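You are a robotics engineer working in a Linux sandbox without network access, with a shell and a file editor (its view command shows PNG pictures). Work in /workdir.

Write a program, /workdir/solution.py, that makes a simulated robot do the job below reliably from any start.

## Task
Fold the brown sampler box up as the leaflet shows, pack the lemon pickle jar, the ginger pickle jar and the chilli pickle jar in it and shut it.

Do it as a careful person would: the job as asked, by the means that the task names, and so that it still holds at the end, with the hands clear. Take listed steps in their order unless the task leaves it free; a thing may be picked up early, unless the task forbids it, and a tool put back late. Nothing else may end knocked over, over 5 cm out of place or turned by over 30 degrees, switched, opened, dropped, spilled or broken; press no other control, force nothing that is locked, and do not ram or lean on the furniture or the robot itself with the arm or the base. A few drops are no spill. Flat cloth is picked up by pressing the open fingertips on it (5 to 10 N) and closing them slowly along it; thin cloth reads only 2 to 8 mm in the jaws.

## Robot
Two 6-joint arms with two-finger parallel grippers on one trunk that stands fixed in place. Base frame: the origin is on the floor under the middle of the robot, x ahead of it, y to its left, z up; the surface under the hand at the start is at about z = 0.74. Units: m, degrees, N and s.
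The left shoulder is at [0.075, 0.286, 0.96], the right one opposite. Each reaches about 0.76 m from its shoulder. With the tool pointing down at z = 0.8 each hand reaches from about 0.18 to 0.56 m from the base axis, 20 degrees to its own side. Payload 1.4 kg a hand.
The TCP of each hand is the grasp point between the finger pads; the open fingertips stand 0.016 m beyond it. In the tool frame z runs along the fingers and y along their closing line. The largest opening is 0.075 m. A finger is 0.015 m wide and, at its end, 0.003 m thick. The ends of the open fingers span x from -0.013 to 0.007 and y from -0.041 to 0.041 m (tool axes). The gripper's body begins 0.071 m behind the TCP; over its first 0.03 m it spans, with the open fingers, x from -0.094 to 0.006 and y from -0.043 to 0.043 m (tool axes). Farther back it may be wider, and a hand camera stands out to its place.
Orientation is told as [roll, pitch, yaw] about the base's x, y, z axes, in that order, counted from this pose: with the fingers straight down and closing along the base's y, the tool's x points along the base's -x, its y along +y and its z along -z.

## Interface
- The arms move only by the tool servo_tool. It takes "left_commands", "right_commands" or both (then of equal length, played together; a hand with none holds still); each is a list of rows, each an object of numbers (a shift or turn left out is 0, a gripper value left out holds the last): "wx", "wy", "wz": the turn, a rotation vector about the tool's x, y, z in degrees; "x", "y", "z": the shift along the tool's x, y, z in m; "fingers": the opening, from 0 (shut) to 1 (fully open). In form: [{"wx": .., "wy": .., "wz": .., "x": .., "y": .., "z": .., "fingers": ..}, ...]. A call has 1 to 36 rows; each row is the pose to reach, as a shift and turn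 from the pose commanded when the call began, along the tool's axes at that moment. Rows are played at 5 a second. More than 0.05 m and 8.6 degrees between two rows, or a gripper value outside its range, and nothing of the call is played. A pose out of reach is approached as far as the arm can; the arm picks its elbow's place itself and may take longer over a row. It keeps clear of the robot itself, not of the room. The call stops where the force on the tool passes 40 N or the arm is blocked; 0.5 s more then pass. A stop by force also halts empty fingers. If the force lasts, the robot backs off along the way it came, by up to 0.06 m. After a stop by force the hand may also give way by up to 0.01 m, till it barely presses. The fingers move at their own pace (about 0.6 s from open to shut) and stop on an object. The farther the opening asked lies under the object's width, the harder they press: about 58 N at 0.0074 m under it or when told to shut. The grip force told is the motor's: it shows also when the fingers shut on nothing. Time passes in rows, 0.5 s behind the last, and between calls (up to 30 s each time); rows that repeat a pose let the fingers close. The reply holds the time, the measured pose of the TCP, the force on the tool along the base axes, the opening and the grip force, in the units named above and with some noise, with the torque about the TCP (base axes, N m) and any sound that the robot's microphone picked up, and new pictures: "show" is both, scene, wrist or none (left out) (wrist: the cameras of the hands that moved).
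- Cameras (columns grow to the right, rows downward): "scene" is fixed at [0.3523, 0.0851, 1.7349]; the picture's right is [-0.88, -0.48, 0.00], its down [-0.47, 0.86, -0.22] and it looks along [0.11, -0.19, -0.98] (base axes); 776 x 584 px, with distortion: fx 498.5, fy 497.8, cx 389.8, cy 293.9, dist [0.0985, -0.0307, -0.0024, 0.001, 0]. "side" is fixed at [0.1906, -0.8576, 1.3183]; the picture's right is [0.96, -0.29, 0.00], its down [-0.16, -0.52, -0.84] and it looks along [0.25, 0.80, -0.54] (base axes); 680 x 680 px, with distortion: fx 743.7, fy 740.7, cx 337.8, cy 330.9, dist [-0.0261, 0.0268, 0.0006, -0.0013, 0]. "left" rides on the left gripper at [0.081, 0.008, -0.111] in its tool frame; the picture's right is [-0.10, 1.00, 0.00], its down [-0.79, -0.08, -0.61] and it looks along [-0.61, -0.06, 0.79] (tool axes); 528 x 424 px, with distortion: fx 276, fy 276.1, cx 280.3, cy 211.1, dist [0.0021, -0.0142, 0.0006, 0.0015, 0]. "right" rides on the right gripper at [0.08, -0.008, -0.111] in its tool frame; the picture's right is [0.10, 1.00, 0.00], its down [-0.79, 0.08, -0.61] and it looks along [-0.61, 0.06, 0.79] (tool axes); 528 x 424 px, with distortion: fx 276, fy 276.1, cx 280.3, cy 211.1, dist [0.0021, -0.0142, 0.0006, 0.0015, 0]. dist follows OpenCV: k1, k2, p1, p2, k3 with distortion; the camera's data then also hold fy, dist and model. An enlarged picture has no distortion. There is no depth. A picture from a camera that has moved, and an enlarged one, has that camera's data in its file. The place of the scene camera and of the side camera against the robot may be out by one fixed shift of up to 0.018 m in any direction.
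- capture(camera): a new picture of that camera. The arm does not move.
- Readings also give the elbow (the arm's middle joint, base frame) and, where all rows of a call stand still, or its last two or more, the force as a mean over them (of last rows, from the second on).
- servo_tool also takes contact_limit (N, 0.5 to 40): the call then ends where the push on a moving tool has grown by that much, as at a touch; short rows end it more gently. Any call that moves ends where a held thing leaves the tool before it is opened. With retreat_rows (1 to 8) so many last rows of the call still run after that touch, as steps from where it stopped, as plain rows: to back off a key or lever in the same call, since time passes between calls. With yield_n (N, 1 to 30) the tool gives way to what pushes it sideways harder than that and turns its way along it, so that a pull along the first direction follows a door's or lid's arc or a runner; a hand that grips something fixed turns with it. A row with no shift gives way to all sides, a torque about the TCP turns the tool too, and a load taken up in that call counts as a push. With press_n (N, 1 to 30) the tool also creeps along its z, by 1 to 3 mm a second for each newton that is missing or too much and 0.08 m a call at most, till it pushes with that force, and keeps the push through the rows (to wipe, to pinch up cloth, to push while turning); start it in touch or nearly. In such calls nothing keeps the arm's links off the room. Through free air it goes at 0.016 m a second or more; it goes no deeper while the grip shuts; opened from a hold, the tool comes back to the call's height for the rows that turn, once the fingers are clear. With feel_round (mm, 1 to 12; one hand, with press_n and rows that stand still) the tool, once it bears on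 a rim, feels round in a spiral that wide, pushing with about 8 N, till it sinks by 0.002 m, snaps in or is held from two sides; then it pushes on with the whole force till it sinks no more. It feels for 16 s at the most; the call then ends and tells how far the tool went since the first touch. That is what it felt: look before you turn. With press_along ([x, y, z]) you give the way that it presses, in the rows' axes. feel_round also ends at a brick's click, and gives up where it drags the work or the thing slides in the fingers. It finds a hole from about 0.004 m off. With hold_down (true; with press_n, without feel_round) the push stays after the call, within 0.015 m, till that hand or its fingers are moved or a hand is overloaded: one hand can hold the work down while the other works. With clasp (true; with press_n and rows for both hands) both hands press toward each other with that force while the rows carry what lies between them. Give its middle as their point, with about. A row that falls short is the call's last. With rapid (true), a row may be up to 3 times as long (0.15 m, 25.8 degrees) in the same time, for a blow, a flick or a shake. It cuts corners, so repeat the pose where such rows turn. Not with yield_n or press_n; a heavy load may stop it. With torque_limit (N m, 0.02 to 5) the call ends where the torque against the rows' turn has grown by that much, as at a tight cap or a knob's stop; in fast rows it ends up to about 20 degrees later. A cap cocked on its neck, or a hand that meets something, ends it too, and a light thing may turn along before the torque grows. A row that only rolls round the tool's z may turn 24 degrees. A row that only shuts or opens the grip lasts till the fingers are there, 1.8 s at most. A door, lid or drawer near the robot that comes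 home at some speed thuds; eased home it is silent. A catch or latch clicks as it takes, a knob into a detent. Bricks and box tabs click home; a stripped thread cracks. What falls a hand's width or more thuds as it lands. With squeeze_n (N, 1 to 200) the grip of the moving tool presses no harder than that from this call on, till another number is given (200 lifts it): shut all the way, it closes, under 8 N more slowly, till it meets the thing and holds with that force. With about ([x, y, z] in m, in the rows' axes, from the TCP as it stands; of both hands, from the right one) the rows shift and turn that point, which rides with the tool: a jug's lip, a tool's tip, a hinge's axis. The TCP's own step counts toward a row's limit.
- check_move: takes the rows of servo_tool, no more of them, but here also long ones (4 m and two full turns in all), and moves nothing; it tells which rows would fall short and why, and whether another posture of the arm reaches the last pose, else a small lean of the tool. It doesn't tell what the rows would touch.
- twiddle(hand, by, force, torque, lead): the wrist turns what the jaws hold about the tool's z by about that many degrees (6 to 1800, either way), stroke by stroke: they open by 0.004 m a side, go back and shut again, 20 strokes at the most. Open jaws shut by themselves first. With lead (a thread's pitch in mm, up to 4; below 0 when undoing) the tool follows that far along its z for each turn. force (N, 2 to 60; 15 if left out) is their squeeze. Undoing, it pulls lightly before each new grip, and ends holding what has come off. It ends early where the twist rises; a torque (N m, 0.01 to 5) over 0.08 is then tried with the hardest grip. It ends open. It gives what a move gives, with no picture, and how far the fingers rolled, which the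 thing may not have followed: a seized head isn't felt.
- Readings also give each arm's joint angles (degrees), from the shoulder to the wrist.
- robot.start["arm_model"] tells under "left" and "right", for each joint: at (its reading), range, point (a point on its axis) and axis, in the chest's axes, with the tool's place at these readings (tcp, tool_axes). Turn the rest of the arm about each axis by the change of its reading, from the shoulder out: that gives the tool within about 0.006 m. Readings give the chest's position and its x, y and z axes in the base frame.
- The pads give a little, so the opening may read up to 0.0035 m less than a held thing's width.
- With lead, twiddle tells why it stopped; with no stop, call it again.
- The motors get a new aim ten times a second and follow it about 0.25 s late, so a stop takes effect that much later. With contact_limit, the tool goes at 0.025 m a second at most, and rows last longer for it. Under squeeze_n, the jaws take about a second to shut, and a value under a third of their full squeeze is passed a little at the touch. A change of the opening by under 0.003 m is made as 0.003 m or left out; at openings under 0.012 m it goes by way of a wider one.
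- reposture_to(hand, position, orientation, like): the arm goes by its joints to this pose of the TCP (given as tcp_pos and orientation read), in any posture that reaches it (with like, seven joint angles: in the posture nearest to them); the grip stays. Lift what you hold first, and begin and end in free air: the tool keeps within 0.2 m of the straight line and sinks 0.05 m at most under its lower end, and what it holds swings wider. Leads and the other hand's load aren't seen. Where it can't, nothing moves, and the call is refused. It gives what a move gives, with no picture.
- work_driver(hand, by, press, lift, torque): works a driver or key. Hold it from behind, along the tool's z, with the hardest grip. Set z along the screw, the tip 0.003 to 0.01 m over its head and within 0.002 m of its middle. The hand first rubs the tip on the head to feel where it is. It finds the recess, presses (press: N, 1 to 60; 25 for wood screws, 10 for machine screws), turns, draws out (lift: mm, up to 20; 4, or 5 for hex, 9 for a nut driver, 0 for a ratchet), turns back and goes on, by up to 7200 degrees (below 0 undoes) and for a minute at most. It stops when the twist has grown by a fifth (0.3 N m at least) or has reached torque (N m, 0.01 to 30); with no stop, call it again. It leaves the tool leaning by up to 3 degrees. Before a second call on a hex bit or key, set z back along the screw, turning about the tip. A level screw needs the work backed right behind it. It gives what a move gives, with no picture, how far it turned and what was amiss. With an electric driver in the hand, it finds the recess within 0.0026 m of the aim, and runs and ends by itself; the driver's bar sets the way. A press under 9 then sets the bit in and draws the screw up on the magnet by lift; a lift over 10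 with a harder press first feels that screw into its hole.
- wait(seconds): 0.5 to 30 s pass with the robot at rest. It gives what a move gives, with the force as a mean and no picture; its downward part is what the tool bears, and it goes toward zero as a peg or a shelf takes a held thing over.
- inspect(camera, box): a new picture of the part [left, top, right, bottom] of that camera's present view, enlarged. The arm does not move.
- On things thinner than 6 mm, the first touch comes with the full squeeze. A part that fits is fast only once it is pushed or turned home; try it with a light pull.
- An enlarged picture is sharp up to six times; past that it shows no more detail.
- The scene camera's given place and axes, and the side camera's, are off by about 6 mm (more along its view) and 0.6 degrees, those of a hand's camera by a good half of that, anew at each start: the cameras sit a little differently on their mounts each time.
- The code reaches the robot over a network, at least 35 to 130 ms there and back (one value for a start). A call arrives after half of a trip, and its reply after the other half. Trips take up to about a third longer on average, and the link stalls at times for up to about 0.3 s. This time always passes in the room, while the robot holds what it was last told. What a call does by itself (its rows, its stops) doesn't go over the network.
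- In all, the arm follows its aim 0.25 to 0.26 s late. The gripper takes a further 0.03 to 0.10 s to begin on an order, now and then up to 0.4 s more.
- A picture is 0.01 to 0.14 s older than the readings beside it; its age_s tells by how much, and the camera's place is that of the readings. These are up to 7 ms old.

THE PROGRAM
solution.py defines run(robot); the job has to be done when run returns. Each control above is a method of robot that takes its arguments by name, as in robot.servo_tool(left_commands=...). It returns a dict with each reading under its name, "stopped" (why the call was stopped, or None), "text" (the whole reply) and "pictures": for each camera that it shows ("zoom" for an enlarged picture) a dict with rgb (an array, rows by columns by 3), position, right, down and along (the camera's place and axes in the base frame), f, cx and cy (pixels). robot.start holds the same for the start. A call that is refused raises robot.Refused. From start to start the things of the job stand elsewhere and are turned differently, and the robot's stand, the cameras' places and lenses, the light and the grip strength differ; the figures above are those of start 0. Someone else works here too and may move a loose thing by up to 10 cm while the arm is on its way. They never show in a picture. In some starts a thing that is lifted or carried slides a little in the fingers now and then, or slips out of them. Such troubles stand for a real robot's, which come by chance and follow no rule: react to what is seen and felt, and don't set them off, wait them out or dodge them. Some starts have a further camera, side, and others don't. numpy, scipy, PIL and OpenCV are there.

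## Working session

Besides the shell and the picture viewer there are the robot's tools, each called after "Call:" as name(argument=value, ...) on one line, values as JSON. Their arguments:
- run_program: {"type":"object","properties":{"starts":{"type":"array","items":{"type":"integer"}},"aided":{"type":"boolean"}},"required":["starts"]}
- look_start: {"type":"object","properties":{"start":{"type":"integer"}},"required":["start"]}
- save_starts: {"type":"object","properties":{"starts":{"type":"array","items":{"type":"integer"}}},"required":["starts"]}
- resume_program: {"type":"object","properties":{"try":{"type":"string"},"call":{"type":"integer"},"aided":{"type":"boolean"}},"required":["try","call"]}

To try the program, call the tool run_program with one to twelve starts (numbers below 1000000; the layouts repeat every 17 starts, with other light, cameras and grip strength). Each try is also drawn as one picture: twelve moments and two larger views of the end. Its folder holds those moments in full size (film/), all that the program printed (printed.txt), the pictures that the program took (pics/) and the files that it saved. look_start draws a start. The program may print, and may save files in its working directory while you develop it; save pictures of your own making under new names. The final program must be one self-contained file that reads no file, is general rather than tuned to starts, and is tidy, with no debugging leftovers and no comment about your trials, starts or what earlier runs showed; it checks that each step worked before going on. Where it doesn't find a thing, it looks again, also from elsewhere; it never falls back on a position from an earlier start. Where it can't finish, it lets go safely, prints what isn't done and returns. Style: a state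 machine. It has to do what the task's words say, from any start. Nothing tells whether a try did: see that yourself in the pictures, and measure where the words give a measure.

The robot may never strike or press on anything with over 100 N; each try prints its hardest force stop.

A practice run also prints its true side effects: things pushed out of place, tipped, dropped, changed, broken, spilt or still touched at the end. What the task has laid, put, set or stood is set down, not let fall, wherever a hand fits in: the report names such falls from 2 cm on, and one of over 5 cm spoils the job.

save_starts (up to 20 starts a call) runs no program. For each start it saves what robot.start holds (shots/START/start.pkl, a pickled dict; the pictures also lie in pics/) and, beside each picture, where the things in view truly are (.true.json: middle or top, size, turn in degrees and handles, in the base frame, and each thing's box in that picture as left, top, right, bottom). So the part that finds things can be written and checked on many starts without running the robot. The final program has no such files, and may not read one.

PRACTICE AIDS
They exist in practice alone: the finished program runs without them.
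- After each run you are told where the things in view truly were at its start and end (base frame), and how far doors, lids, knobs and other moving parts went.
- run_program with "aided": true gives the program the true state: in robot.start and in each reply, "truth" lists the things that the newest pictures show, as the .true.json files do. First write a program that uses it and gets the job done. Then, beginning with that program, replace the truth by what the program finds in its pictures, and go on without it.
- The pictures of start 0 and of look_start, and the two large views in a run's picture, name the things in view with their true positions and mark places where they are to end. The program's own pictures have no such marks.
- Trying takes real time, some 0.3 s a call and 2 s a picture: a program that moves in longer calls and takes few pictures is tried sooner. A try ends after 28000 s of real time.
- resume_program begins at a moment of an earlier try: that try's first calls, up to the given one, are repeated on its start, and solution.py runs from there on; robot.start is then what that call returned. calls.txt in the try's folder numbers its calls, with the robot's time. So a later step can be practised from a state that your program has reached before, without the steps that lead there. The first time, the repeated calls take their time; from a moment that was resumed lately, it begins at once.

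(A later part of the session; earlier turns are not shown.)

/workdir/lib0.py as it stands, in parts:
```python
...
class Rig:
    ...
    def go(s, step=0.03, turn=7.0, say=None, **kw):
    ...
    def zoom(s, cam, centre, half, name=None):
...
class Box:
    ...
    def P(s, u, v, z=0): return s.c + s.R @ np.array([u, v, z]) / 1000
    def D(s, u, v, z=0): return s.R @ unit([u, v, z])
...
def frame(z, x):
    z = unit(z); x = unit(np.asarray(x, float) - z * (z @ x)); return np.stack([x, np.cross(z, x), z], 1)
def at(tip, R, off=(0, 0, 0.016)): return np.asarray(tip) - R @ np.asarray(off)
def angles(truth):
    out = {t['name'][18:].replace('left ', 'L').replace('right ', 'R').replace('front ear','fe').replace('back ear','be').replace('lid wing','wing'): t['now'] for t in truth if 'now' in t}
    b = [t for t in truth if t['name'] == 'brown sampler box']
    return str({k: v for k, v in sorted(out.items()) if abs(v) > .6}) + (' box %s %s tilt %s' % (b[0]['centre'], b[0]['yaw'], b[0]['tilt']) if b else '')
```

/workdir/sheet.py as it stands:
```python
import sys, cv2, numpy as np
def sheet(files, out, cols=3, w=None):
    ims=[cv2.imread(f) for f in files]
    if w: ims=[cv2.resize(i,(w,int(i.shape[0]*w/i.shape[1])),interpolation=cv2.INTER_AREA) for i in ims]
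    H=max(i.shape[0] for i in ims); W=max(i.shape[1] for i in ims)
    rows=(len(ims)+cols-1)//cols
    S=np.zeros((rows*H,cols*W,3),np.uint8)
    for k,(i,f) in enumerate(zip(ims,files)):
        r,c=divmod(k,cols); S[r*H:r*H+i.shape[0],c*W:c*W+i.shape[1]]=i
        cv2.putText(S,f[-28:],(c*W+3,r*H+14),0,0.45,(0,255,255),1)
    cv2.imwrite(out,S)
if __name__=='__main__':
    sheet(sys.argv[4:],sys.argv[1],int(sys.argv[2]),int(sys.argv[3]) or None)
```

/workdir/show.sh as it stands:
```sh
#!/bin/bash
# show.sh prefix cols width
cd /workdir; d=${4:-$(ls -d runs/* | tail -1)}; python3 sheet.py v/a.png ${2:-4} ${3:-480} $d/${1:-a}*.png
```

Call:
run_program(starts=[0], aided=true)

```text
start 0: the program ran to its end; ended at 33 s after 21 calls; force stops 0; side effects: sampler is still touched; picture: runs/005_start0/film.png
truly, at the start (base frame, m): brown sampler box middle [0.341, -0.12, 0.741], turned 148.0 degrees; lemon pickle jar middle [0.472, 0.058, 0.76], turned 74.0 degrees; brown sampler box inside top [0.34, -0.122, 0.743], turned 148.0 degrees; ginger pickle jar middle [0.641, -0.131, 0.76], turned -167.0 degrees; chilli pickle jar middle [0.616, 0.123, 0.76], turned -70.0 degrees; brown sampler box back wall middle [0.282, -0.215, 0.741], turned to -0.0 degrees (shut 90.0, open 0.0); brown sampler box left back ear middle [0.372, -0.27, 0.741], turned to 0.0 degrees (shut 90.0, open 0.0); brown sampler box left side middle [0.431, -0.176, 0.741], turned to 0.0 degrees (shut 90.0, open 0.0); brown sampler box lid middle [0.226, -0.305, 0.741], turned to 0.0 degrees (shut 90.0, open 0.0); brown sampler box right back ear middle [0.192, -0.158, 0.741], turned to 0.0 degrees (shut 90.0, open 0.0); brown sampler box left lid wing middle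 [0.306, -0.358, 0.741], turned to 0.0 degrees (shut 90.0, open 0.0); brown sampler box right front ear middle [0.31, 0.031, 0.741], turned to -0.0 degrees (shut 90.0, open 0.0); brown sampler box right side middle [0.25, -0.064, 0.741], turned to 0.0 degrees (shut 90.0, open 0.0); brown sampler box front wall middle [0.399, -0.026, 0.741], turned to -0.0 degrees (shut 90.0, open 0.0); brown sampler box left front ear middle [0.49, -0.081, 0.741], turned to -0.0 degrees (shut 90.0, open 0.0); brown sampler box right lid wing middle [0.143, -0.257, 0.741], turned to 0.0 degrees (shut 90.0, open 0.0)
truly, at the end (base frame, m): brown sampler box middle [0.341, -0.123, 0.741], turned 148.0 degrees; lemon pickle jar middle [0.472, 0.058, 0.76], turned 74.0 degrees; brown sampler box inside top [0.34, -0.124, 0.743], turned 148.0 degrees; ginger pickle jar middle [0.641, -0.131, 0.76], turned -167.0 degrees; chilli pickle jar middle [0.616, 0.123, 0.76], turned -70.0 degrees; brown sampler box left side middle [0.431, -0.179, 0.741], turned to 0.0 degrees (shut 90.0, open 0.0); brown sampler box right side middle [0.251, -0.067, 0.741], turned to 0.1 degrees (shut 90.0, open 0.0); brown sampler box front wall middle [0.4, -0.028, 0.742], turned to 0.0 degrees (shut 90.0, open 0.0); brown sampler box right front ear middle [0.31, 0.029, 0.742], turned to 0.0 degrees (shut 90.0, open 0.0); brown sampler box left back ear middle [0.373, -0.273, 0.741], turned to 0.0 degrees (shut 90.0, open 0.0); brown sampler box wall top middle [0.415, -0.005, 0.742], turned to -0.0 degrees (shut 90.0, open 0.0); brown sampler box left front ear middle [0.491, -0.083, 0.742], turned to -0.0 degrees (shut 90.0, open 0.0); brown sampler box inner wall middle [0.429, 0.019, 0.742], turned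 to -0.0 degrees (shut 90.0, open 0.0); brown sampler box back wall middle [0.283, -0.217, 0.741], turned to 0.1 degrees (shut 90.0, open 0.0); brown sampler box right back ear middle [0.193, -0.161, 0.742], turned to 0.0 degrees (shut 90.0, open 0.0); brown sampler box left lid wing middle [0.307, -0.361, 0.742], turned to -0.0 degrees (shut 90.0, open 0.0)
truly, parts that move: brown sampler box back wall turns from 90 (shut) to 0 (open) degrees: -0 at the start, -0 to 0.1 on the way, 0.1 at the end; brown sampler box left back ear turns from 90 (shut) to 0 (open) degrees: 0 at the start, 0 to 0 on the way, 0 at the end; brown sampler box left side turns from 90 (shut) to 0 (open) degrees: 0 at the start, 0 to 0 on the way, 0 at the end; brown sampler box lid turns from 90 (shut) to 0 (open) degrees: 0 at the start, 0 to 0 on the way, 0 at the end; brown sampler box right back ear turns from 90 (shut) to 0 (open) degrees: 0 at the start, 0 to 0 on the way, 0 at the end; brown sampler box left lid wing turns from 90 (shut) to 0 (open) degrees: 0 at the start, 0 to 0 on the way, -0 at the end; brown sampler box right front ear turns from 90 (shut) to 0 (open) degrees: -0 at the start, -0 to -0 on the way, 0 at the end; brown sampler box right side turns from 90 (shut) to 0 (open) degrees: 0 at the start, 0 to 0.1 on the way, 0.1 at the end
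5.5 762.3] o[-17.9, -22.1, -24.8] err[0.5 0.9 0.2] rot[0.2 0.1 0.2] F[0.3 0.2 1.7] w0.0000
z8         t5.2 r p[ 463.4 -220.1  762.7] o[24.1, 0.1, 58.1] err[ 0.2 -0.2  0.1] rot[-0.2 -0.1  0.1] F[-1.8  0.4  0.6] w0.0000
z4         t6.4 l p[319.9 -65.4 758.3] o[-17.9, -22.1, -24.8] err[0.1 1.  0.2] rot[0.2 0.1 0.2] F[-1.   1.7  0.8] w0.0000
z4         t6.4 r p[ 462.4 -220.1  758.6] o[24.2, 0.2, 58.1] err[-0.8 -0.2  0. ] rot[-0.2  0.1  0.1] F[ 1.4  1.2 -1.1] w0.0000
z0         t7.7 l p[319.4 -65.8 756.7] o[-18.0, -21.9, -24.9] err[-0.4  0.6  2.6] rot[0.2 0.3 0.1] F[-3.1  5.4  8. ] w0.0000
z0         t7.7 r p[ 462.9 -219.9  755.7] o[24.2, 0.2, 58.1] err[-0.3  0.   1.1] rot[-0.2  0.1  0.1] F[-4.4 -0.6  0.4] w0.0000
z-4        t8.9 l p[319.1 -65.7 755.9] o[-18.2, -21.8, -24.8] err[-0.7  0.7  5.8] rot[0.1 0.5 0.1] F[-2.8  7.  15.5] w0.0000
z-4        t8.9 r p[ 462.9 -220.1  753.7] o[24.2, 0.1, 58.1] err[-0.3 -0.2  3.1] rot[-0.1  0.   0.1] F[-1.5  0.5  3.6] w0.0000
z-8        t10.2 l p[318.9 -65.5 754.6] o[-18.4, -21.6, -24.8] err[-0.9  0.9  8.5] rot[0.  0.7 0. ] F[-3.9 11.8 23.3] w0.0000
z-8        t10.2 r p[ 462.9 -220.1  753.7] o[24.2, 0.1, 58.1] err[-0.3 -0.2  3.1] rot[-0.1  0.   0.1] F[-1.6  0.2  3.4] w0.0000
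z-12       t11.4 l p[318.2 -65.4 753.2] o[-18.6, -21.4, -24.8] err[-1.6  1.  11.1] rot[-0.1  1.  -0. ] F[-4.2 13.8 30. ] w0.0000
z-12       t11.4 r p[ 462.9 -220.1  753.6] o[24.2, 0.1, 58.1] err[-0.3 -0.2  3. ] rot[-0.1  0.   0.1] F[-1.2  0.8  3.3] w0.0000
  >> 0 down {} box [0.341, -0.121, 0.741] 148.0 tilt 0
in         t13.8 r p[ 447.5 -209.3  754.1] o[23.1, -0.4, 58.5] err[ 4.7 -2.1  0.5] rot[-0.3 -1.2  0.5] F[ 6.2 -0.5  2.4] w0.0000
  >> 1 in {} box [0.341, -0.121, 0.741] 148.0 tilt 0
up         t16.0 r p[ 437.8 -205.5  768.5] o[24.1, 0.2, 58.3] err[ 0.1 -1.5 -1.1] rot[-0.2 -0.   0.3] F[ 1.1 -0.7 -1.4] w0.0000
  >> 2 up {} box [0.341, -0.121, 0.741] 148.0 tilt 0
in2        t18.3 r p[ 420.5 -194.8  774.4] o[24.3, 0.2, 58.3] err[-0.3 -1.4 -0.2] rot[-0.1  0.2  0.3] F[ 3.8  0.6 -1.4] w0.0000
  >> 3 in2 {} box [0.341, -0.121, 0.741] 148.0 tilt 0
in3        t20.3 r p[ 407.4 -186.3  783.6] o[24.3, 0.2, 58.3] err[-0.7 -0.8 -1. ] rot[-0.1  0.2  0.3] F[ 2.8  0.3 -0.4] w0.0000
  >> 4 in3 {} box [0.341, -0.122, 0.741] 148.0 tilt 0
back       t22.3 r p[ 446.5 -208.4  785.5] o[24.1, -0.2, 58.0] err[0.3 0.9 0.9] rot[ 0.1 -0.2 -0. ] F[-4.3  0.4  1. ] w0.0000
  >> 5 back {} box [0.341, -0.122, 0.741] 148.0 tilt 0
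  >> 6 wait {} box [0.341, -0.123, 0.741] 148.0 tilt 0
```

```bash
cd /workdir; ./show.sh a; cat $(ls -d runs/* | tail -1)/printed.txt
```

```text
pre        t2.7 l p[319.9 -65.6 794.2] o[-18.0, -22.1, -24.7] err[0.1 0.8 0.1] rot[0.2 0.1 0.3] F[-0.6  2.2  0.7] w0.0000
pre        t2.7 r p[ 464.6 -219.5  793.7] o[23.9, -0.1, 58.1] err[ 1.4  0.4 -0.9] rot[-0.1 -0.3  0.1] F[-2.8  0.2  0.7] w0.0000
[49.6, 35.4, 0.0, 105.4, 11.9, 82.6, 23.2] [9.6, 68.8, 0.0, 44.0, 85.6, 74.4, -51.1]
z12        t3.9 l p[320.4 -65.8 765.7] o[-18.0, -22.1, -24.7] err[ 0.6  0.6 -0.4] rot[0.2 0.1 0.3] F[-0.3  1.   1.7] w0.0000
z12        t3.9 r p[ 463.1 -220.1  767. ] o[24.2, 0.1, 58.1] err[-0.1 -0.2  0.4] rot[-0.1  0.   0.1] F[-3.3  0.2 -0.2] w0.0000
z8         t5.2 l p[320.3 -65.5 762.3] o[-17.9, -22.1, -24.8] err[0.5 0.9 0.2] rot[0.2 0.1 0.2] F[0.3 0.2 1.7] w0.0000
z8         t5.2 r p[ 463.4 -220.1  762.7] o[24.1, 0.1, 58.1] err[ 0.2 -0.2  0.1] rot[-0.2 -0.1  0.1] F[-1.8  0.4  0.6] w0.0000
z4         t6.4 l p[319.9 -65.4 758.3] o[-17.9, -22.1, -24.8] err[0.1 1.  0.2] rot[0.2 0.1 0.2] F[-1.   1.7  0.8] w0.0000
z4         t6.4 r p[ 462.4 -220.1  758.6] o[24.2, 0.2, 58.1] err[-0.8 -0.2  0. ] rot[-0.2  0.1  0.1] F[ 1.4  1.2 -1.1] w0.0000
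z0         t7.7 l p[319.4 -65.8 756.7] o[-18.0, -21.9, -24.9] err[-0.4  0.6  2.6] rot[0.2 0.3 0.1] F[-3.1  5.4  8. ] w0.0000
z0         t7.7 r p[ 462.9 -219.9  755.7] o[24.2, 0.2, 58.1] err[-0.3  0.   1.1] rot[-0.2  0.1  0.1] F[-4.4 -0.6  0.4] w0.0000
z-4        t8.9 l p[319.1 -65.7 755.9] o[-18.2, -21.8, -24.8] err[-0.7  0.7  5.8] rot[0.1 0.5 0.1] F[-2.8  7.  15.5] w0.0000
z-4        t8.9 r p[ 462.9 -220.1  753.7] o[24.2, 0.1, 58.1] err[-0.3 -0.2  3.1] rot[-0.1  0.   0.1] F[-1.5  0.5  3.6] w0.0000
z-8        t10.2 l p[318.9 -65.5 754.6] o[-18.4, -21.6, -24.8] err[-0.9  0.9  8.5] rot[0.  0.7 0. ] F[-3.9 11.8 23.3] w0.0000
z-8        t10.2 r p[ 462.9 -220.1  753.7] o[24.2, 0.1, 58.1] err[-0.3 -0.2  3.1] rot[-0.1  0.   0.1] F[-1.6  0.2  3.4] w0.0000
z-12       t11.4 l p[318.2 -65.4 753.2] o[-18.6, -21.4, -24.8] err[-1.6  1.  11.1] rot[-0.1  1.  -0. ] F[-4.2 13.8 30. ] w0.0000
z-12       t11.4 r p[ 462.9 -220.1  753.6] o[24.2, 0.1, 58.1] err[-0.3 -0.2  3. ] rot[-0.1  0.   0.1] F[-1.2  0.8  3.3] w0.0000
  >> 0 down {} box [0.341, -0.121, 0.741] 148.0 tilt 0
in         t13.8 r p[ 447.5 -209.3  754.1] o[23.1, -0.4, 58.5] err[ 4.7 -2.1  0.5] rot[-0.3 -1.2  0.5] F[ 6.2 -0.5  2.4] w0.0000
  >> 1 in {} box [0.341, -0.121, 0.741] 148.0 tilt 0
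up         t16.0 r p[ 437.8 -205.5  768.5] o[24.1, 0.2, 58.3] err[ 0.1 -1.5 -1.1] rot[-0.2 -0.   0.3] F[ 1.1 -0.7 -1.4] w0.0000
  >> 2 up {} box [0.341, -0.121, 0.741] 148.0 tilt 0
in2        t18.3 r p[ 420.5 -194.8  774.4] o[24.3, 0.2, 58.3] err[-0.3 -1.4 -0.2] rot[-0.1  0.2  0.3] F[ 3.8  0.6 -1.4] w0.0000
  >> 3 in2 {} box [0.341, -0.121, 0.741] 148.0 tilt 0
in3        t20.3 r p[ 407.4 -186.3  783.6] o[24.3, 0.2, 58.3] err[-0.7 -0.8 -1. ] rot[-0.1  0.2  0.3] F[ 2.8  0.3 -0.4] w0.0000
  >> 4 in3 {} box [0.341, -0.122, 0.741] 148.0 tilt 0
back       t22.3 r p[ 446.5 -208.4  785.5] o[24.1, -0.2, 58.0] err[0.3 0.9 0.9] rot[ 0.1 -0.2 -0. ] F[-4.3  0.4  1. ] w0.0000
  >> 5 back {} box [0.341, -0.122, 0.741] 148.0 tilt 0
  >> 6 wait {} box [0.341, -0.123, 0.741] 148.0 tilt 0
```

View /workdir/v/a.png

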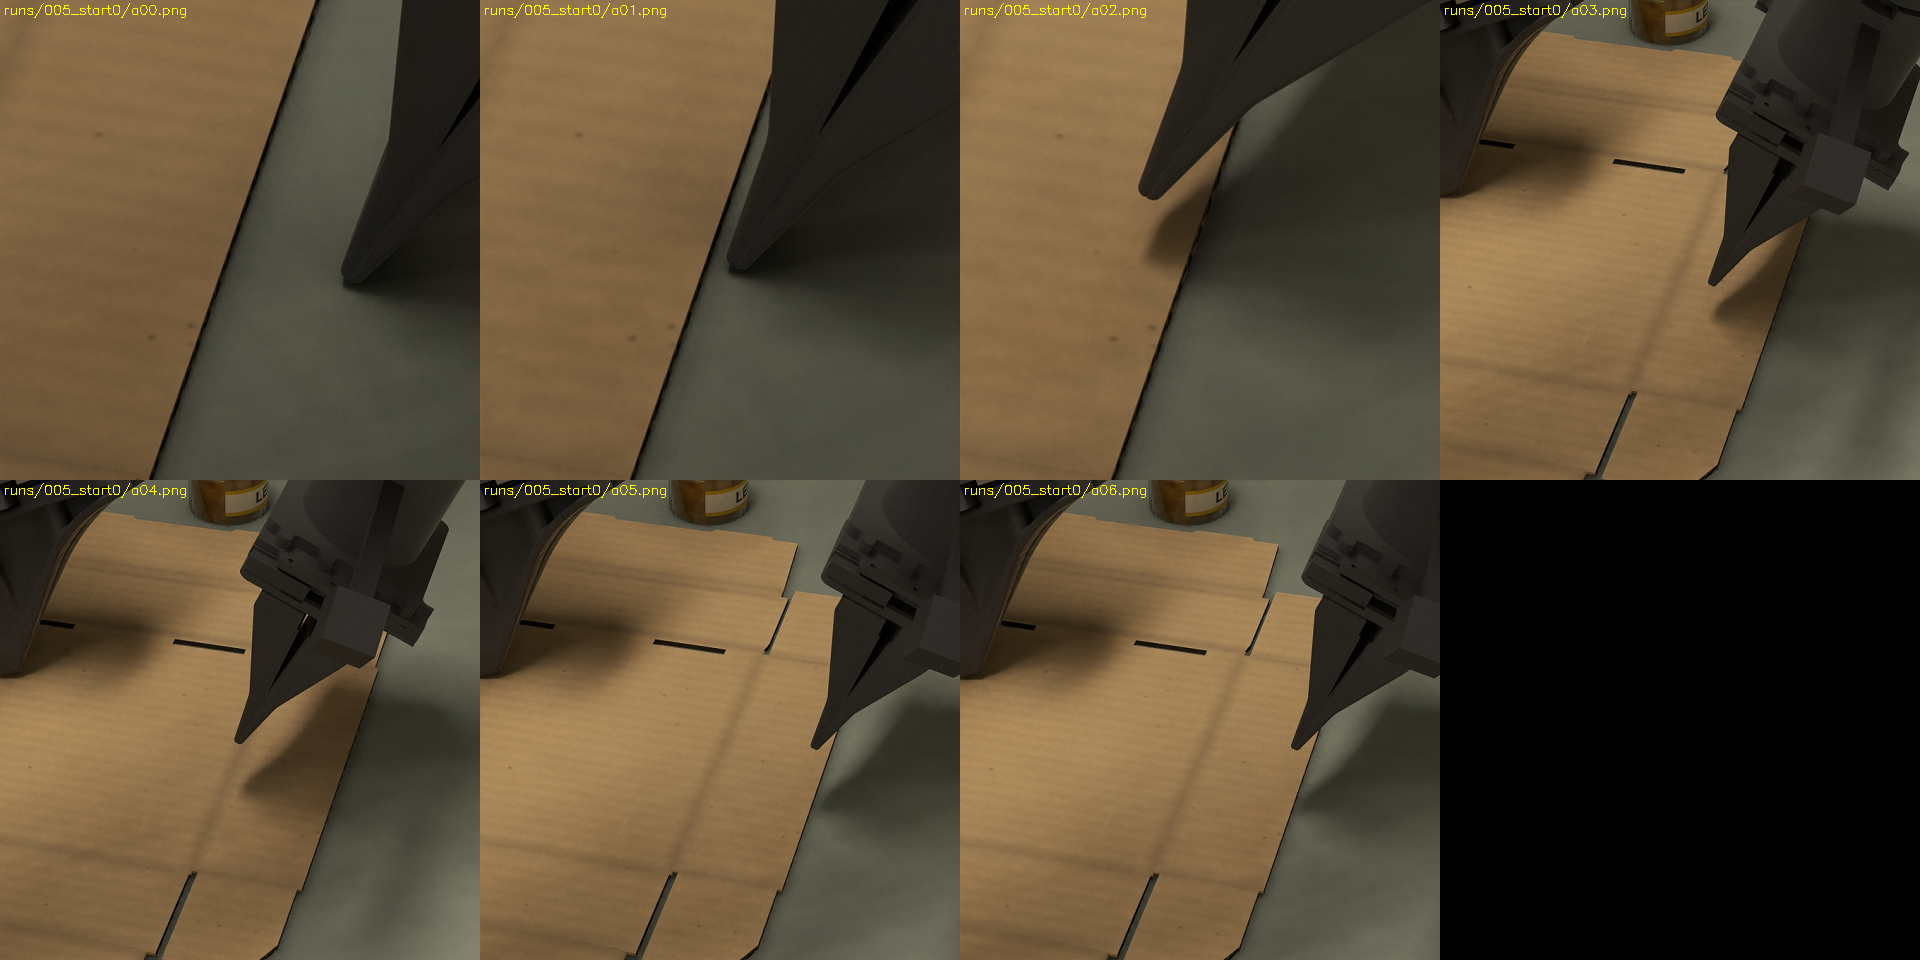

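```bash
cd /workdir; cat >> lib0.py <<'E'
import builtins
_log = open('log.txt', 'w')
def print(*a): builtins.print(*a, file=_log, flush=True)
E
cat > e2.py <<'E'
def run(robot):
    g=Rig(robot); g.cams=robot.start['pictures']; B=Box(robot.start['truth'])
    k=[0]
    def look(name,c=(0,-80,30),half=.11):
        g.zoom('side',B.P(*c),half,'a%02d'%k[0]); k[0]+=1; print('  >>',k[0]-1,name,angles(g.truth))
        return {t['name'][18:]:t.get('now') for t in g.truth}
    RL=frame(B.D(-.3,-.45,-1),B.D(0,1,0))
    g.go(left=[(at(B.P(30,40,40),RL),RL,0),(at(B.P(30,40,10),RL),RL)])
    g.go(left=[(at(B.P(30,43,-6),RL),RL),(None,None)],step=.005,say='hold')
    for f,deep in ((0,-116),(.6,-116),(0,-110)):
        RR=frame(B.D(0,.45,-1),B.D(-1,0,0)); off=(0,(-1 if RR[:,1]@B.D(0,1,0)>0 else 1)*f*.0375,.016)
        W=lambda v,z:(at(B.P(-20,v,z),RR,off),RR,f)
        g.go(right=[W(-150,40),W(-145,10)])
        g.go(right=[W(-145,-3),W(-145,-3)],step=.005,say='down')
        for v in (-130,-124,deep): g.go(right=[W(v,-2),W(v,-2)],step=.004,say='in%d'%v)
        look('in',(-20,-130,10),.04)
        g.go(right=[W(deep+1,6),W(deep+1,6)],step=.002,say='up')
        look('up',(-20,-130,10),.04)
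        g.go(right=[W(deep+4,15),W(deep+4,15)],step=.002,say='up')
        a=look('up',(-20,-130,10),.04)
        if a['left side']>5: break
    g.go(right=[W(-100,20),(None,None)],step=.004,say='in2')
    look('in2')
    g.go(right=[W(-85,30),(None,None)],step=.004,say='in3')
    look('in3')
    g.go(right=[W(-130,30),(None,None)],step=.01,say='back')
    look('back')
    robot.wait(seconds=10); look('wait')
E
cat lib0.py e2.py > solution.py; sed -i 's/\*.png$/*.png; cat $d\/log.txt/' show.sh
```

```text
(no output)
```

Call:
run_program(starts=[0], aided=true)

```text
start 0: the program ran to its end; ended at 57 s after 40 calls; force stops 0; side effects: sampler is still touched; picture: runs/006_start0/film.png
truly, at the start (base frame, m): brown sampler box middle [0.341, -0.12, 0.741], turned 148.0 degrees; lemon pickle jar middle [0.472, 0.058, 0.76], turned 74.0 degrees; brown sampler box inside top [0.34, -0.122, 0.743], turned 148.0 degrees; ginger pickle jar middle [0.641, -0.131, 0.76], turned -167.0 degrees; chilli pickle jar middle [0.616, 0.123, 0.76], turned -70.0 degrees; brown sampler box back wall middle [0.282, -0.215, 0.741], turned to -0.0 degrees (shut 90.0, open 0.0); brown sampler box left back ear middle [0.372, -0.27, 0.741], turned to 0.0 degrees (shut 90.0, open 0.0); brown sampler box left side middle [0.431, -0.176, 0.741], turned to 0.0 degrees (shut 90.0, open 0.0); brown sampler box lid middle [0.226, -0.305, 0.741], turned to 0.0 degrees (shut 90.0, open 0.0); brown sampler box right back ear middle [0.192, -0.158, 0.741], turned to 0.0 degrees (shut 90.0, open 0.0); brown sampler box left lid wing middle [0.306, -0.358, 0.741], turned to 0.0 degrees (shut 90.0, open 0.0); brown sampler box right front ear middle [0.31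, 0.031, 0.741], turned to -0.0 degrees (shut 90.0, open 0.0); brown sampler box right side middle [0.25, -0.064, 0.741], turned to 0.0 degrees (shut 90.0, open 0.0); brown sampler box front wall middle [0.399, -0.026, 0.741], turned to -0.0 degrees (shut 90.0, open 0.0); brown sampler box left front ear middle [0.49, -0.081, 0.741], turned to -0.0 degrees (shut 90.0, open 0.0); brown sampler box right lid wing middle [0.143, -0.257, 0.741], turned to 0.0 degrees (shut 90.0, open 0.0)
truly, at the end (base frame, m): brown sampler box middle [0.341, -0.123, 0.741], turned 148.0 degrees; lemon pickle jar middle [0.472, 0.058, 0.76], turned 74.0 degrees; brown sampler box inside top [0.34, -0.124, 0.743], turned 148.0 degrees; ginger pickle jar middle [0.641, -0.131, 0.76], turned -167.0 degrees; chilli pickle jar middle [0.616, 0.123, 0.76], turned -70.0 degrees; brown sampler box left side middle [0.431, -0.179, 0.741], turned to 0.0 degrees (shut 90.0, open 0.0); brown sampler box right side middle [0.251, -0.066, 0.741], turned to 0.0 degrees (shut 90.0, open 0.0); brown sampler box front wall middle [0.4, -0.028, 0.742], turned to 0.0 degrees (shut 90.0, open 0.0); brown sampler box right front ear middle [0.31, 0.029, 0.742], turned to 0.0 degrees (shut 90.0, open 0.0); brown sampler box left back ear middle [0.372, -0.273, 0.742], turned to 0.0 degrees (shut 90.0, open 0.0); brown sampler box wall top middle [0.415, -0.004, 0.742], turned to -0.0 degrees (shut 90.0, open 0.0); brown sampler box left front ear middle [0.49, -0.083, 0.742], turned to 0.0 degrees (shut 90.0, open 0.0); brown sampler box inner wall middle [0.429, 0.019, 0.742], turned to -0.0 degrees (shut 90.0, open 0.0); brown sampler box back wall middle [0.282, -0.217, 0.741], turned to 0.0 degrees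 (shut 90.0, open 0.0); brown sampler box right back ear middle [0.192, -0.161, 0.742], turned to 0.0 degrees (shut 90.0, open 0.0); brown sampler box left lid wing middle [0.306, -0.36, 0.742], turned to -0.0 degrees (shut 90.0, open 0.0)
truly, parts that move: brown sampler box back wall turns from 90 (shut) to 0 (open) degrees: -0 at the start, -0 to -0 on the way, 0 at the end; brown sampler box left back ear turns from 90 (shut) to 0 (open) degrees: 0 at the start, 0 to 0 on the way, 0 at the end; brown sampler box left side turns from 90 (shut) to 0 (open) degrees: 0 at the start, 0 to 0 on the way, 0 at the end; brown sampler box lid turns from 90 (shut) to 0 (open) degrees: 0 at the start, 0 to 0 on the way, -0 at the end; brown sampler box right back ear turns from 90 (shut) to 0 (open) degrees: 0 at the start, 0 to 0 on the way, 0 at the end; brown sampler box left lid wing turns from 90 (shut) to 0 (open) degrees: 0 at the start, 0 to 0 on the way, -0 at the end; brown sampler box right front ear turns from 90 (shut) to 0 (open) degrees: -0 at the start, -0 to -0 on the way, 0 at the end; brown sampler box right side turns from 90 (shut) to 0 (open) degrees: 0 at the start, 0 to 0 on the way, 0 at the end
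```

```bash
cd /workdir; ./show.sh a 5 360
```

```text
hold       t4.3 l p[319.  -65.3 755.3] o[-18.3, -22.3, -24.9] err[ 1.7 -0.5  7.2] rot[-0.2  0.1 -0. ] F[-0.8  5.1 17.4] w0.0000
down       t8.6 r p[ 459.  -217.8  753.9] o[24.2, 0.2, 58.2] err[ 0.1 -0.5  2.3] rot[-0.2  0.1  0.2] F[-1.4 -0.7  2.6] w0.0000
in-130     t10.3 r p[ 454.  -212.9  753.7] o[22.4, -0.3, 58.7] err[ 7.8 -3.6  1.1] rot[-0.7 -1.7  0.7] F[ 6.5 -2.   3.9] w0.0000
in-124     t11.5 r p[ 450.8 -210.7  753.7] o[21.9, -0.5, 58.8] err[ 9.7 -4.5  1.1] rot[-0.8 -2.2  0.8] F[ 7.8 -1.7  5.8] w0.0000
in-116     t12.8 r p[ 445.3 -206.3  753.8] o[21.6, -0.6, 58.8] err[11.  -4.4  1.2] rot[-0.9 -2.6  0.8] F[ 7.7 -2.9  6.6] w0.0000
  >> 0 in {} box [0.341, -0.121, 0.741] 148.0 tilt 0
up         t14.8 r p[ 444.7 -206.   756.1] o[21.4, -0.7, 59.0] err[11.2 -4.6 -4.5] rot[-0.9 -2.8  1. ] F[ 7.1 -0.9 -1.7] w0.0000
  >> 1 up {} box [0.341, -0.121, 0.741] 148.0 tilt 0
up         t16.8 r p[ 431.8 -200.8  768.5] o[24.1, 0.3, 58.4] err[ 0.8 -1.  -1.1] rot[-0.3  0.   0.4] F[ 3.3  0.7 -0.7] w0.0000
  >> 2 up {} box [0.341, -0.121, 0.741] 148.0 tilt 0
down       t19.9 r p[ 441.8 -206.2  763.5] o[24.3, 0.2, 58.2] err[0.3 0.2 2.7] rot[-0.1  0.2  0.2] F[-0.1  0.3  4.5] w0.0455
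in-130     t21.6 r p[ 438.5 -203.7  762.8] o[21.8, -0.3, 58.7] err[ 9.7 -5.2  1. ] rot[-1.  -2.2  0.7] F[ 6.7 -1.9  4.9] w0.0455
in-124     t22.8 r p[ 436.6 -202.1  762.1] o[20.8, -0.4, 59.0] err[12.9 -6.8  0.3] rot[-1.5 -3.1  1. ] F[ 6.8 -1.8  7.7] w0.0455
in-116     t24.1 r p[ 432.  -198.5  762.1] o[20.2, -0.5, 59.1] err[15.1 -7.5  0.3] rot[-1.7 -3.7  1.1] F[ 7.9 -1.4  8.8] w0.0455
  >> 3 in {} box [0.341, -0.121, 0.741] 148.0 tilt 0
up         t26.1 r p[ 424.5 -194.   766.3] o[21.9, -0.5, 58.9] err[ 8.4 -3.5 -3.5] rot[-0.8 -2.2  0.9] F[ 4.1 -1.3  1.7] w0.0455
  >> 4 up {} box [0.341, -0.121, 0.741] 148.0 tilt 0
up         t28.2 r p[ 414.  -189.8  777.6] o[24.1, 0.2, 58.2] err[ 0.4 -0.9 -1.2] rot[-0.2 -0.   0.2] F[ 0.5  0.6 -1.9] w0.0455
  >> 5 up {} box [0.341, -0.121, 0.741] 148.0 tilt 0
down       t31.5 r p[ 458.4 -216.7  753.7] o[24.1, 0.1, 58.1] err[-0.5  0.6  2.1] rot[-0.2 -0.1  0.1] F[-5.6 -0.8  2.8] w0.0000
in-130     t33.1 r p[ 453.9 -212.6  753.9] o[22.1, -0.3, 58.7] err[ 7.7 -3.3  1.3] rot[-0.9 -2.   0.7] F[ 7.2 -1.3  4.7] w0.0000
in-124     t34.3 r p[ 450.1 -210.1  753.9] o[21.7, -0.4, 58.8] err[ 9.  -3.9  1.3] rot[-1.  -2.4  0.8] F[ 7.7 -1.4  5.2] w0.0000
in-110     t36.0 r p[ 444.6 -205.4  753.7] o[20.3, -0.7, 59.2] err[15.3 -6.7  1.1] rot[-1.4 -3.7  1.2] F[ 8.6 -2.9  8.6] w0.0000
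  >> 6 in {} box [0.341, -0.122, 0.741] 148.0 tilt 0
up         t38.0 r p[ 444.7 -205.5  754.9] o[19.8, -0.8, 59.4] err[16.3 -7.3 -5.7] rot[-1.6 -4.2  1.4] F[ 5.9 -1.9 -0.8] w0.0000
  >> 7 up {} box [0.341, -0.122, 0.741] 148.0 tilt 0
up         t40.0 r p[ 426.6 -197.8  768. ] o[24.0, 0.1, 58.2] err[ 0.7 -1.2 -1.6] rot[-0.2 -0.1  0.2] F[ 3.1  0.1 -0.8] w0.0000
  >> 8 up {} box [0.341, -0.122, 0.741] 148.0 tilt 0
in2        t41.5 r p[ 421.1 -194.6  774.6] o[24.2, 0.2, 58.1] err[ 0.3 -1.2  0. ] rot[-0.2  0.1  0.1] F[ 2.8  0.5 -1.4] w0.0000
  >> 9 in2 {} box [0.341, -0.122, 0.741] 148.0 tilt 0
in3        t43.5 r p[ 407.5 -186.2  783.8] o[24.3, 0.2, 58.1] err[-0.6 -0.7 -0.8] rot[-0.1  0.2  0.1] F[ 2.7  0.3 -2. ] w0.0000
  >> 10 in3 {} box [0.341, -0.122, 0.741] 148.0 tilt 0
back       t45.5 r p[ 446.4 -208.6  785.4] o[24.2, -0.2, 57.8] err[0.2 0.7 0.8] rot[ 0.2 -0.1 -0.2] F[-4.6  0.8  0.6] w0.0000
  >> 11 back {} box [0.341, -0.122, 0.741] 148.0 tilt 0
  >> 12 wait {} box [0.341, -0.123, 0.741] 148.0 tilt 0
```

View /workdir/v/a.png

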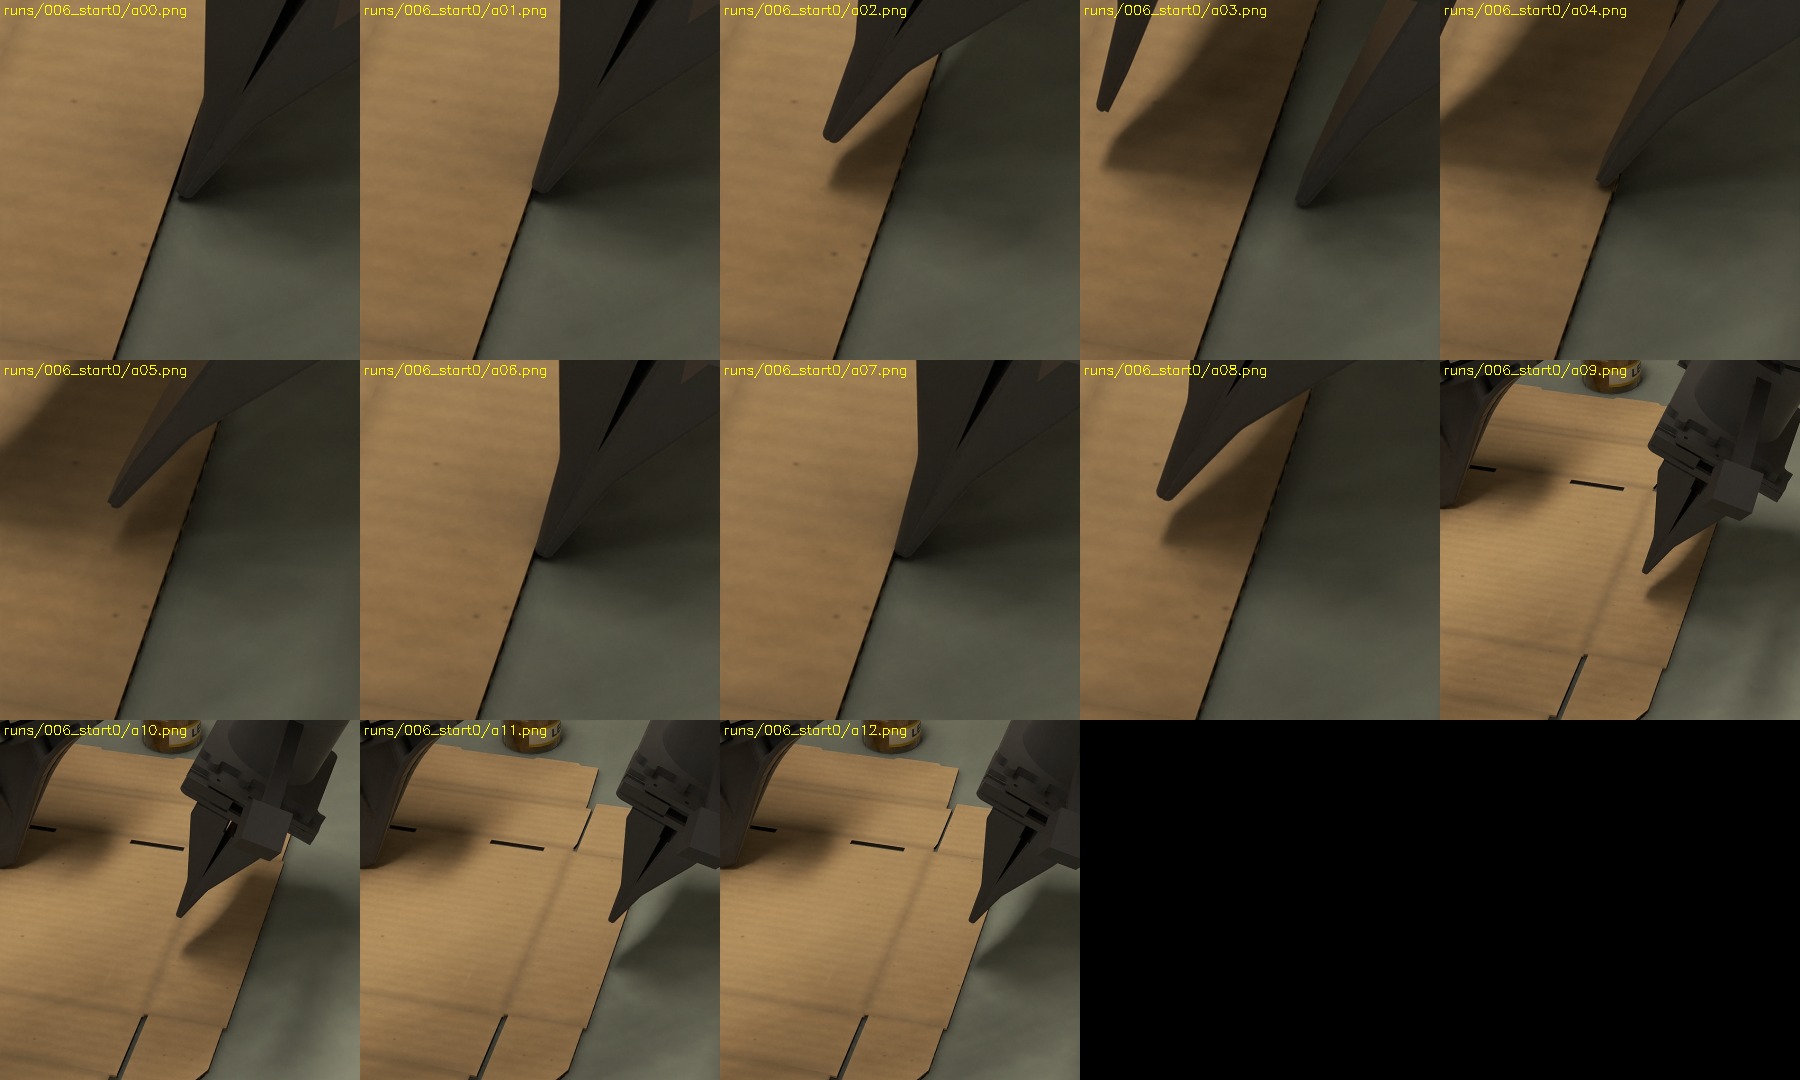

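```bash
cd /workdir; cat > e2.py <<'E'
def run(robot):
    g=Rig(robot); g.cams=robot.start['pictures']; B=Box(robot.start['truth'])
    k=[0]
    def look(name,c=(0,-80,30),half=.11):
        g.zoom('side',B.P(*c),half,'a%02d'%k[0]); k[0]+=1; print('  >>',k[0]-1,name,[t['now'] for t in g.truth if t['name'].endswith('left side')],angles(g.truth))
        return {t['name'][18:]:t.get('now') for t in g.truth}
    RL=frame(B.D(-.3,-.45,-1),B.D(0,1,0))
    g.go(left=[(at(B.P(30,40,40),RL),RL,0),(at(B.P(30,40,10),RL),RL)])
    g.go(left=[(at(B.P(30,43,-6),RL),RL),(None,None)],step=.005,say='hold')
    for f,deep,RR in ((0,-116,frame(B.D(0,.15,-1),B.D(-1,0,0))),(0,-116,frame(B.D(0,0,-1),B.D(0,1,0))),(0,-116,frame(B.D(-.4,.45,-1),B.D(-1,0,0)))):
        off=(0,0,.016)
        W=lambda v,z:(at(B.P(-20,v,z),RR,off),RR,f)
        g.go(right=[W(-150,40),W(-145,10)])
        g.go(right=[W(-142,0),W(-142,0)],step=.005,say='down')
        for v in (-130,deep): g.go(right=[W(v,0),W(v,0)],step=.004,say='in%d'%v)
        for z in (2,4,6,8,11,14):
            g.go(right=[W(deep,z),W(deep,z)],step=.002,say='up%d'%z)
            a=look('up',(-20,-130,10),.03)
        if a['left side']>5: break
E
cat lib0.py e2.py > solution.py
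```

```text
(no output)
```

Call:
run_program(starts=[0], aided=true)

```text
start 0: the program ran to its end; ended at 49 s after 50 calls; force stops 0; side effects: sampler is still touched; picture: runs/007_start0/film.png
truly, at the start (base frame, m): brown sampler box middle [0.341, -0.12, 0.741], turned 148.0 degrees; lemon pickle jar middle [0.472, 0.058, 0.76], turned 74.0 degrees; brown sampler box inside top [0.34, -0.122, 0.743], turned 148.0 degrees; ginger pickle jar middle [0.641, -0.131, 0.76], turned -167.0 degrees; chilli pickle jar middle [0.616, 0.123, 0.76], turned -70.0 degrees; brown sampler box back wall middle [0.282, -0.215, 0.741], turned to -0.0 degrees (shut 90.0, open 0.0); brown sampler box left back ear middle [0.372, -0.27, 0.741], turned to 0.0 degrees (shut 90.0, open 0.0); brown sampler box left side middle [0.431, -0.176, 0.741], turned to 0.0 degrees (shut 90.0, open 0.0); brown sampler box lid middle [0.226, -0.305, 0.741], turned to 0.0 degrees (shut 90.0, open 0.0); brown sampler box right back ear middle [0.192, -0.158, 0.741], turned to 0.0 degrees (shut 90.0, open 0.0); brown sampler box left lid wing middle [0.306, -0.358, 0.741], turned to 0.0 degrees (shut 90.0, open 0.0); brown sampler box right front ear middle [0.31, 0.031, 0.741], turned to -0.0 degrees (shut 90.0, open 0.0); brown sampler box right side middle [0.25, -0.064, 0.741], turned to 0.0 degrees (shut 90.0, open 0.0); brown sampler box front wall middle [0.399, -0.026, 0.741], turned to -0.0 degrees (shut 90.0, open 0.0); brown sampler box left front ear middle [0.49, -0.081, 0.741], turned to -0.0 degrees (shut 90.0, open 0.0); brown sampler box right lid wing middle [0.143, -0.257, 0.741], turned to 0.0 degrees (shut 90.0, open 0.0)
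truly, at the end (base frame, m): brown sampler box middle [0.341, -0.122, 0.741], turned 148.0 degrees; lemon pickle jar middle [0.472, 0.058, 0.76], turned 74.0 degrees; brown sampler box inside top [0.34, -0.123, 0.743], turned 148.0 degrees; ginger pickle jar middle [0.641, -0.131, 0.76], turned -167.0 degrees; chilli pickle jar middle [0.616, 0.123, 0.76], turned -70.0 degrees; brown sampler box left side middle [0.431, -0.178, 0.742], turned to 0.2 degrees (shut 90.0, open 0.0); brown sampler box right side middle [0.251, -0.066, 0.741], turned to 0.0 degrees (shut 90.0, open 0.0); brown sampler box left back ear middle [0.372, -0.272, 0.742], turned to 0.0 degrees (shut 90.0, open 0.0); brown sampler box front wall middle [0.4, -0.027, 0.742], turned to 0.0 degrees (shut 90.0, open 0.0); brown sampler box right front ear middle [0.31, 0.03, 0.742], turned to 0.0 degrees (shut 90.0, open 0.0); brown sampler box wall top middle [0.414, -0.004, 0.742], turned to -0.0 degrees (shut 90.0, open 0.0); brown sampler box left front ear middle [0.49, -0.082, 0.742], turned to 0.0 degrees (shut 90.0, open 0.0); brown sampler box inner wall middle [0.429, 0.02, 0.742], turned to -0.0 degrees (shut 90.0, open 0.0); brown sampler box back wall middle [0.282, -0.216, 0.741], turned to 0.0 degrees (shut 90.0, open 0.0); brown sampler box right back ear middle [0.192, -0.16, 0.742], turned to 0.0 degrees (shut 90.0, open 0.0); brown sampler box left lid wing middle [0.306, -0.36, 0.742], turned to -0.0 degrees (shut 90.0, open 0.0)
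truly, parts that move: brown sampler box back wall turns from 90 (shut) to 0 (open) degrees: -0 at the start, -0 to -0 on the way, 0 at the end; brown sampler box left back ear turns from 90 (shut) to 0 (open) degrees: 0 at the start, 0 to 0 on the way, 0 at the end; brown sampler box left side turns from 90 (shut) to 0 (open) degrees: 0 at the start, 0 to 7.6 on the way, 0.2 at the end; brown sampler box lid turns from 90 (shut) to 0 (open) degrees: 0 at the start, 0 to 0 on the way, -0 at the end; brown sampler box right back ear turns from 90 (shut) to 0 (open) degrees: 0 at the start, 0 to 0 on the way, 0 at the end; brown sampler box left lid wing turns from 90 (shut) to 0 (open) degrees: 0 at the start, 0 to 0 on the way, -0 at the end; brown sampler box right front ear turns from 90 (shut) to 0 (open) degrees: -0 at the start, -0 to -0 on the way, 0 at the end; brown sampler box right side turns from 90 (shut) to 0 (open) degrees: 0 at the start, 0 to 0 on the way, 0 at the end
```

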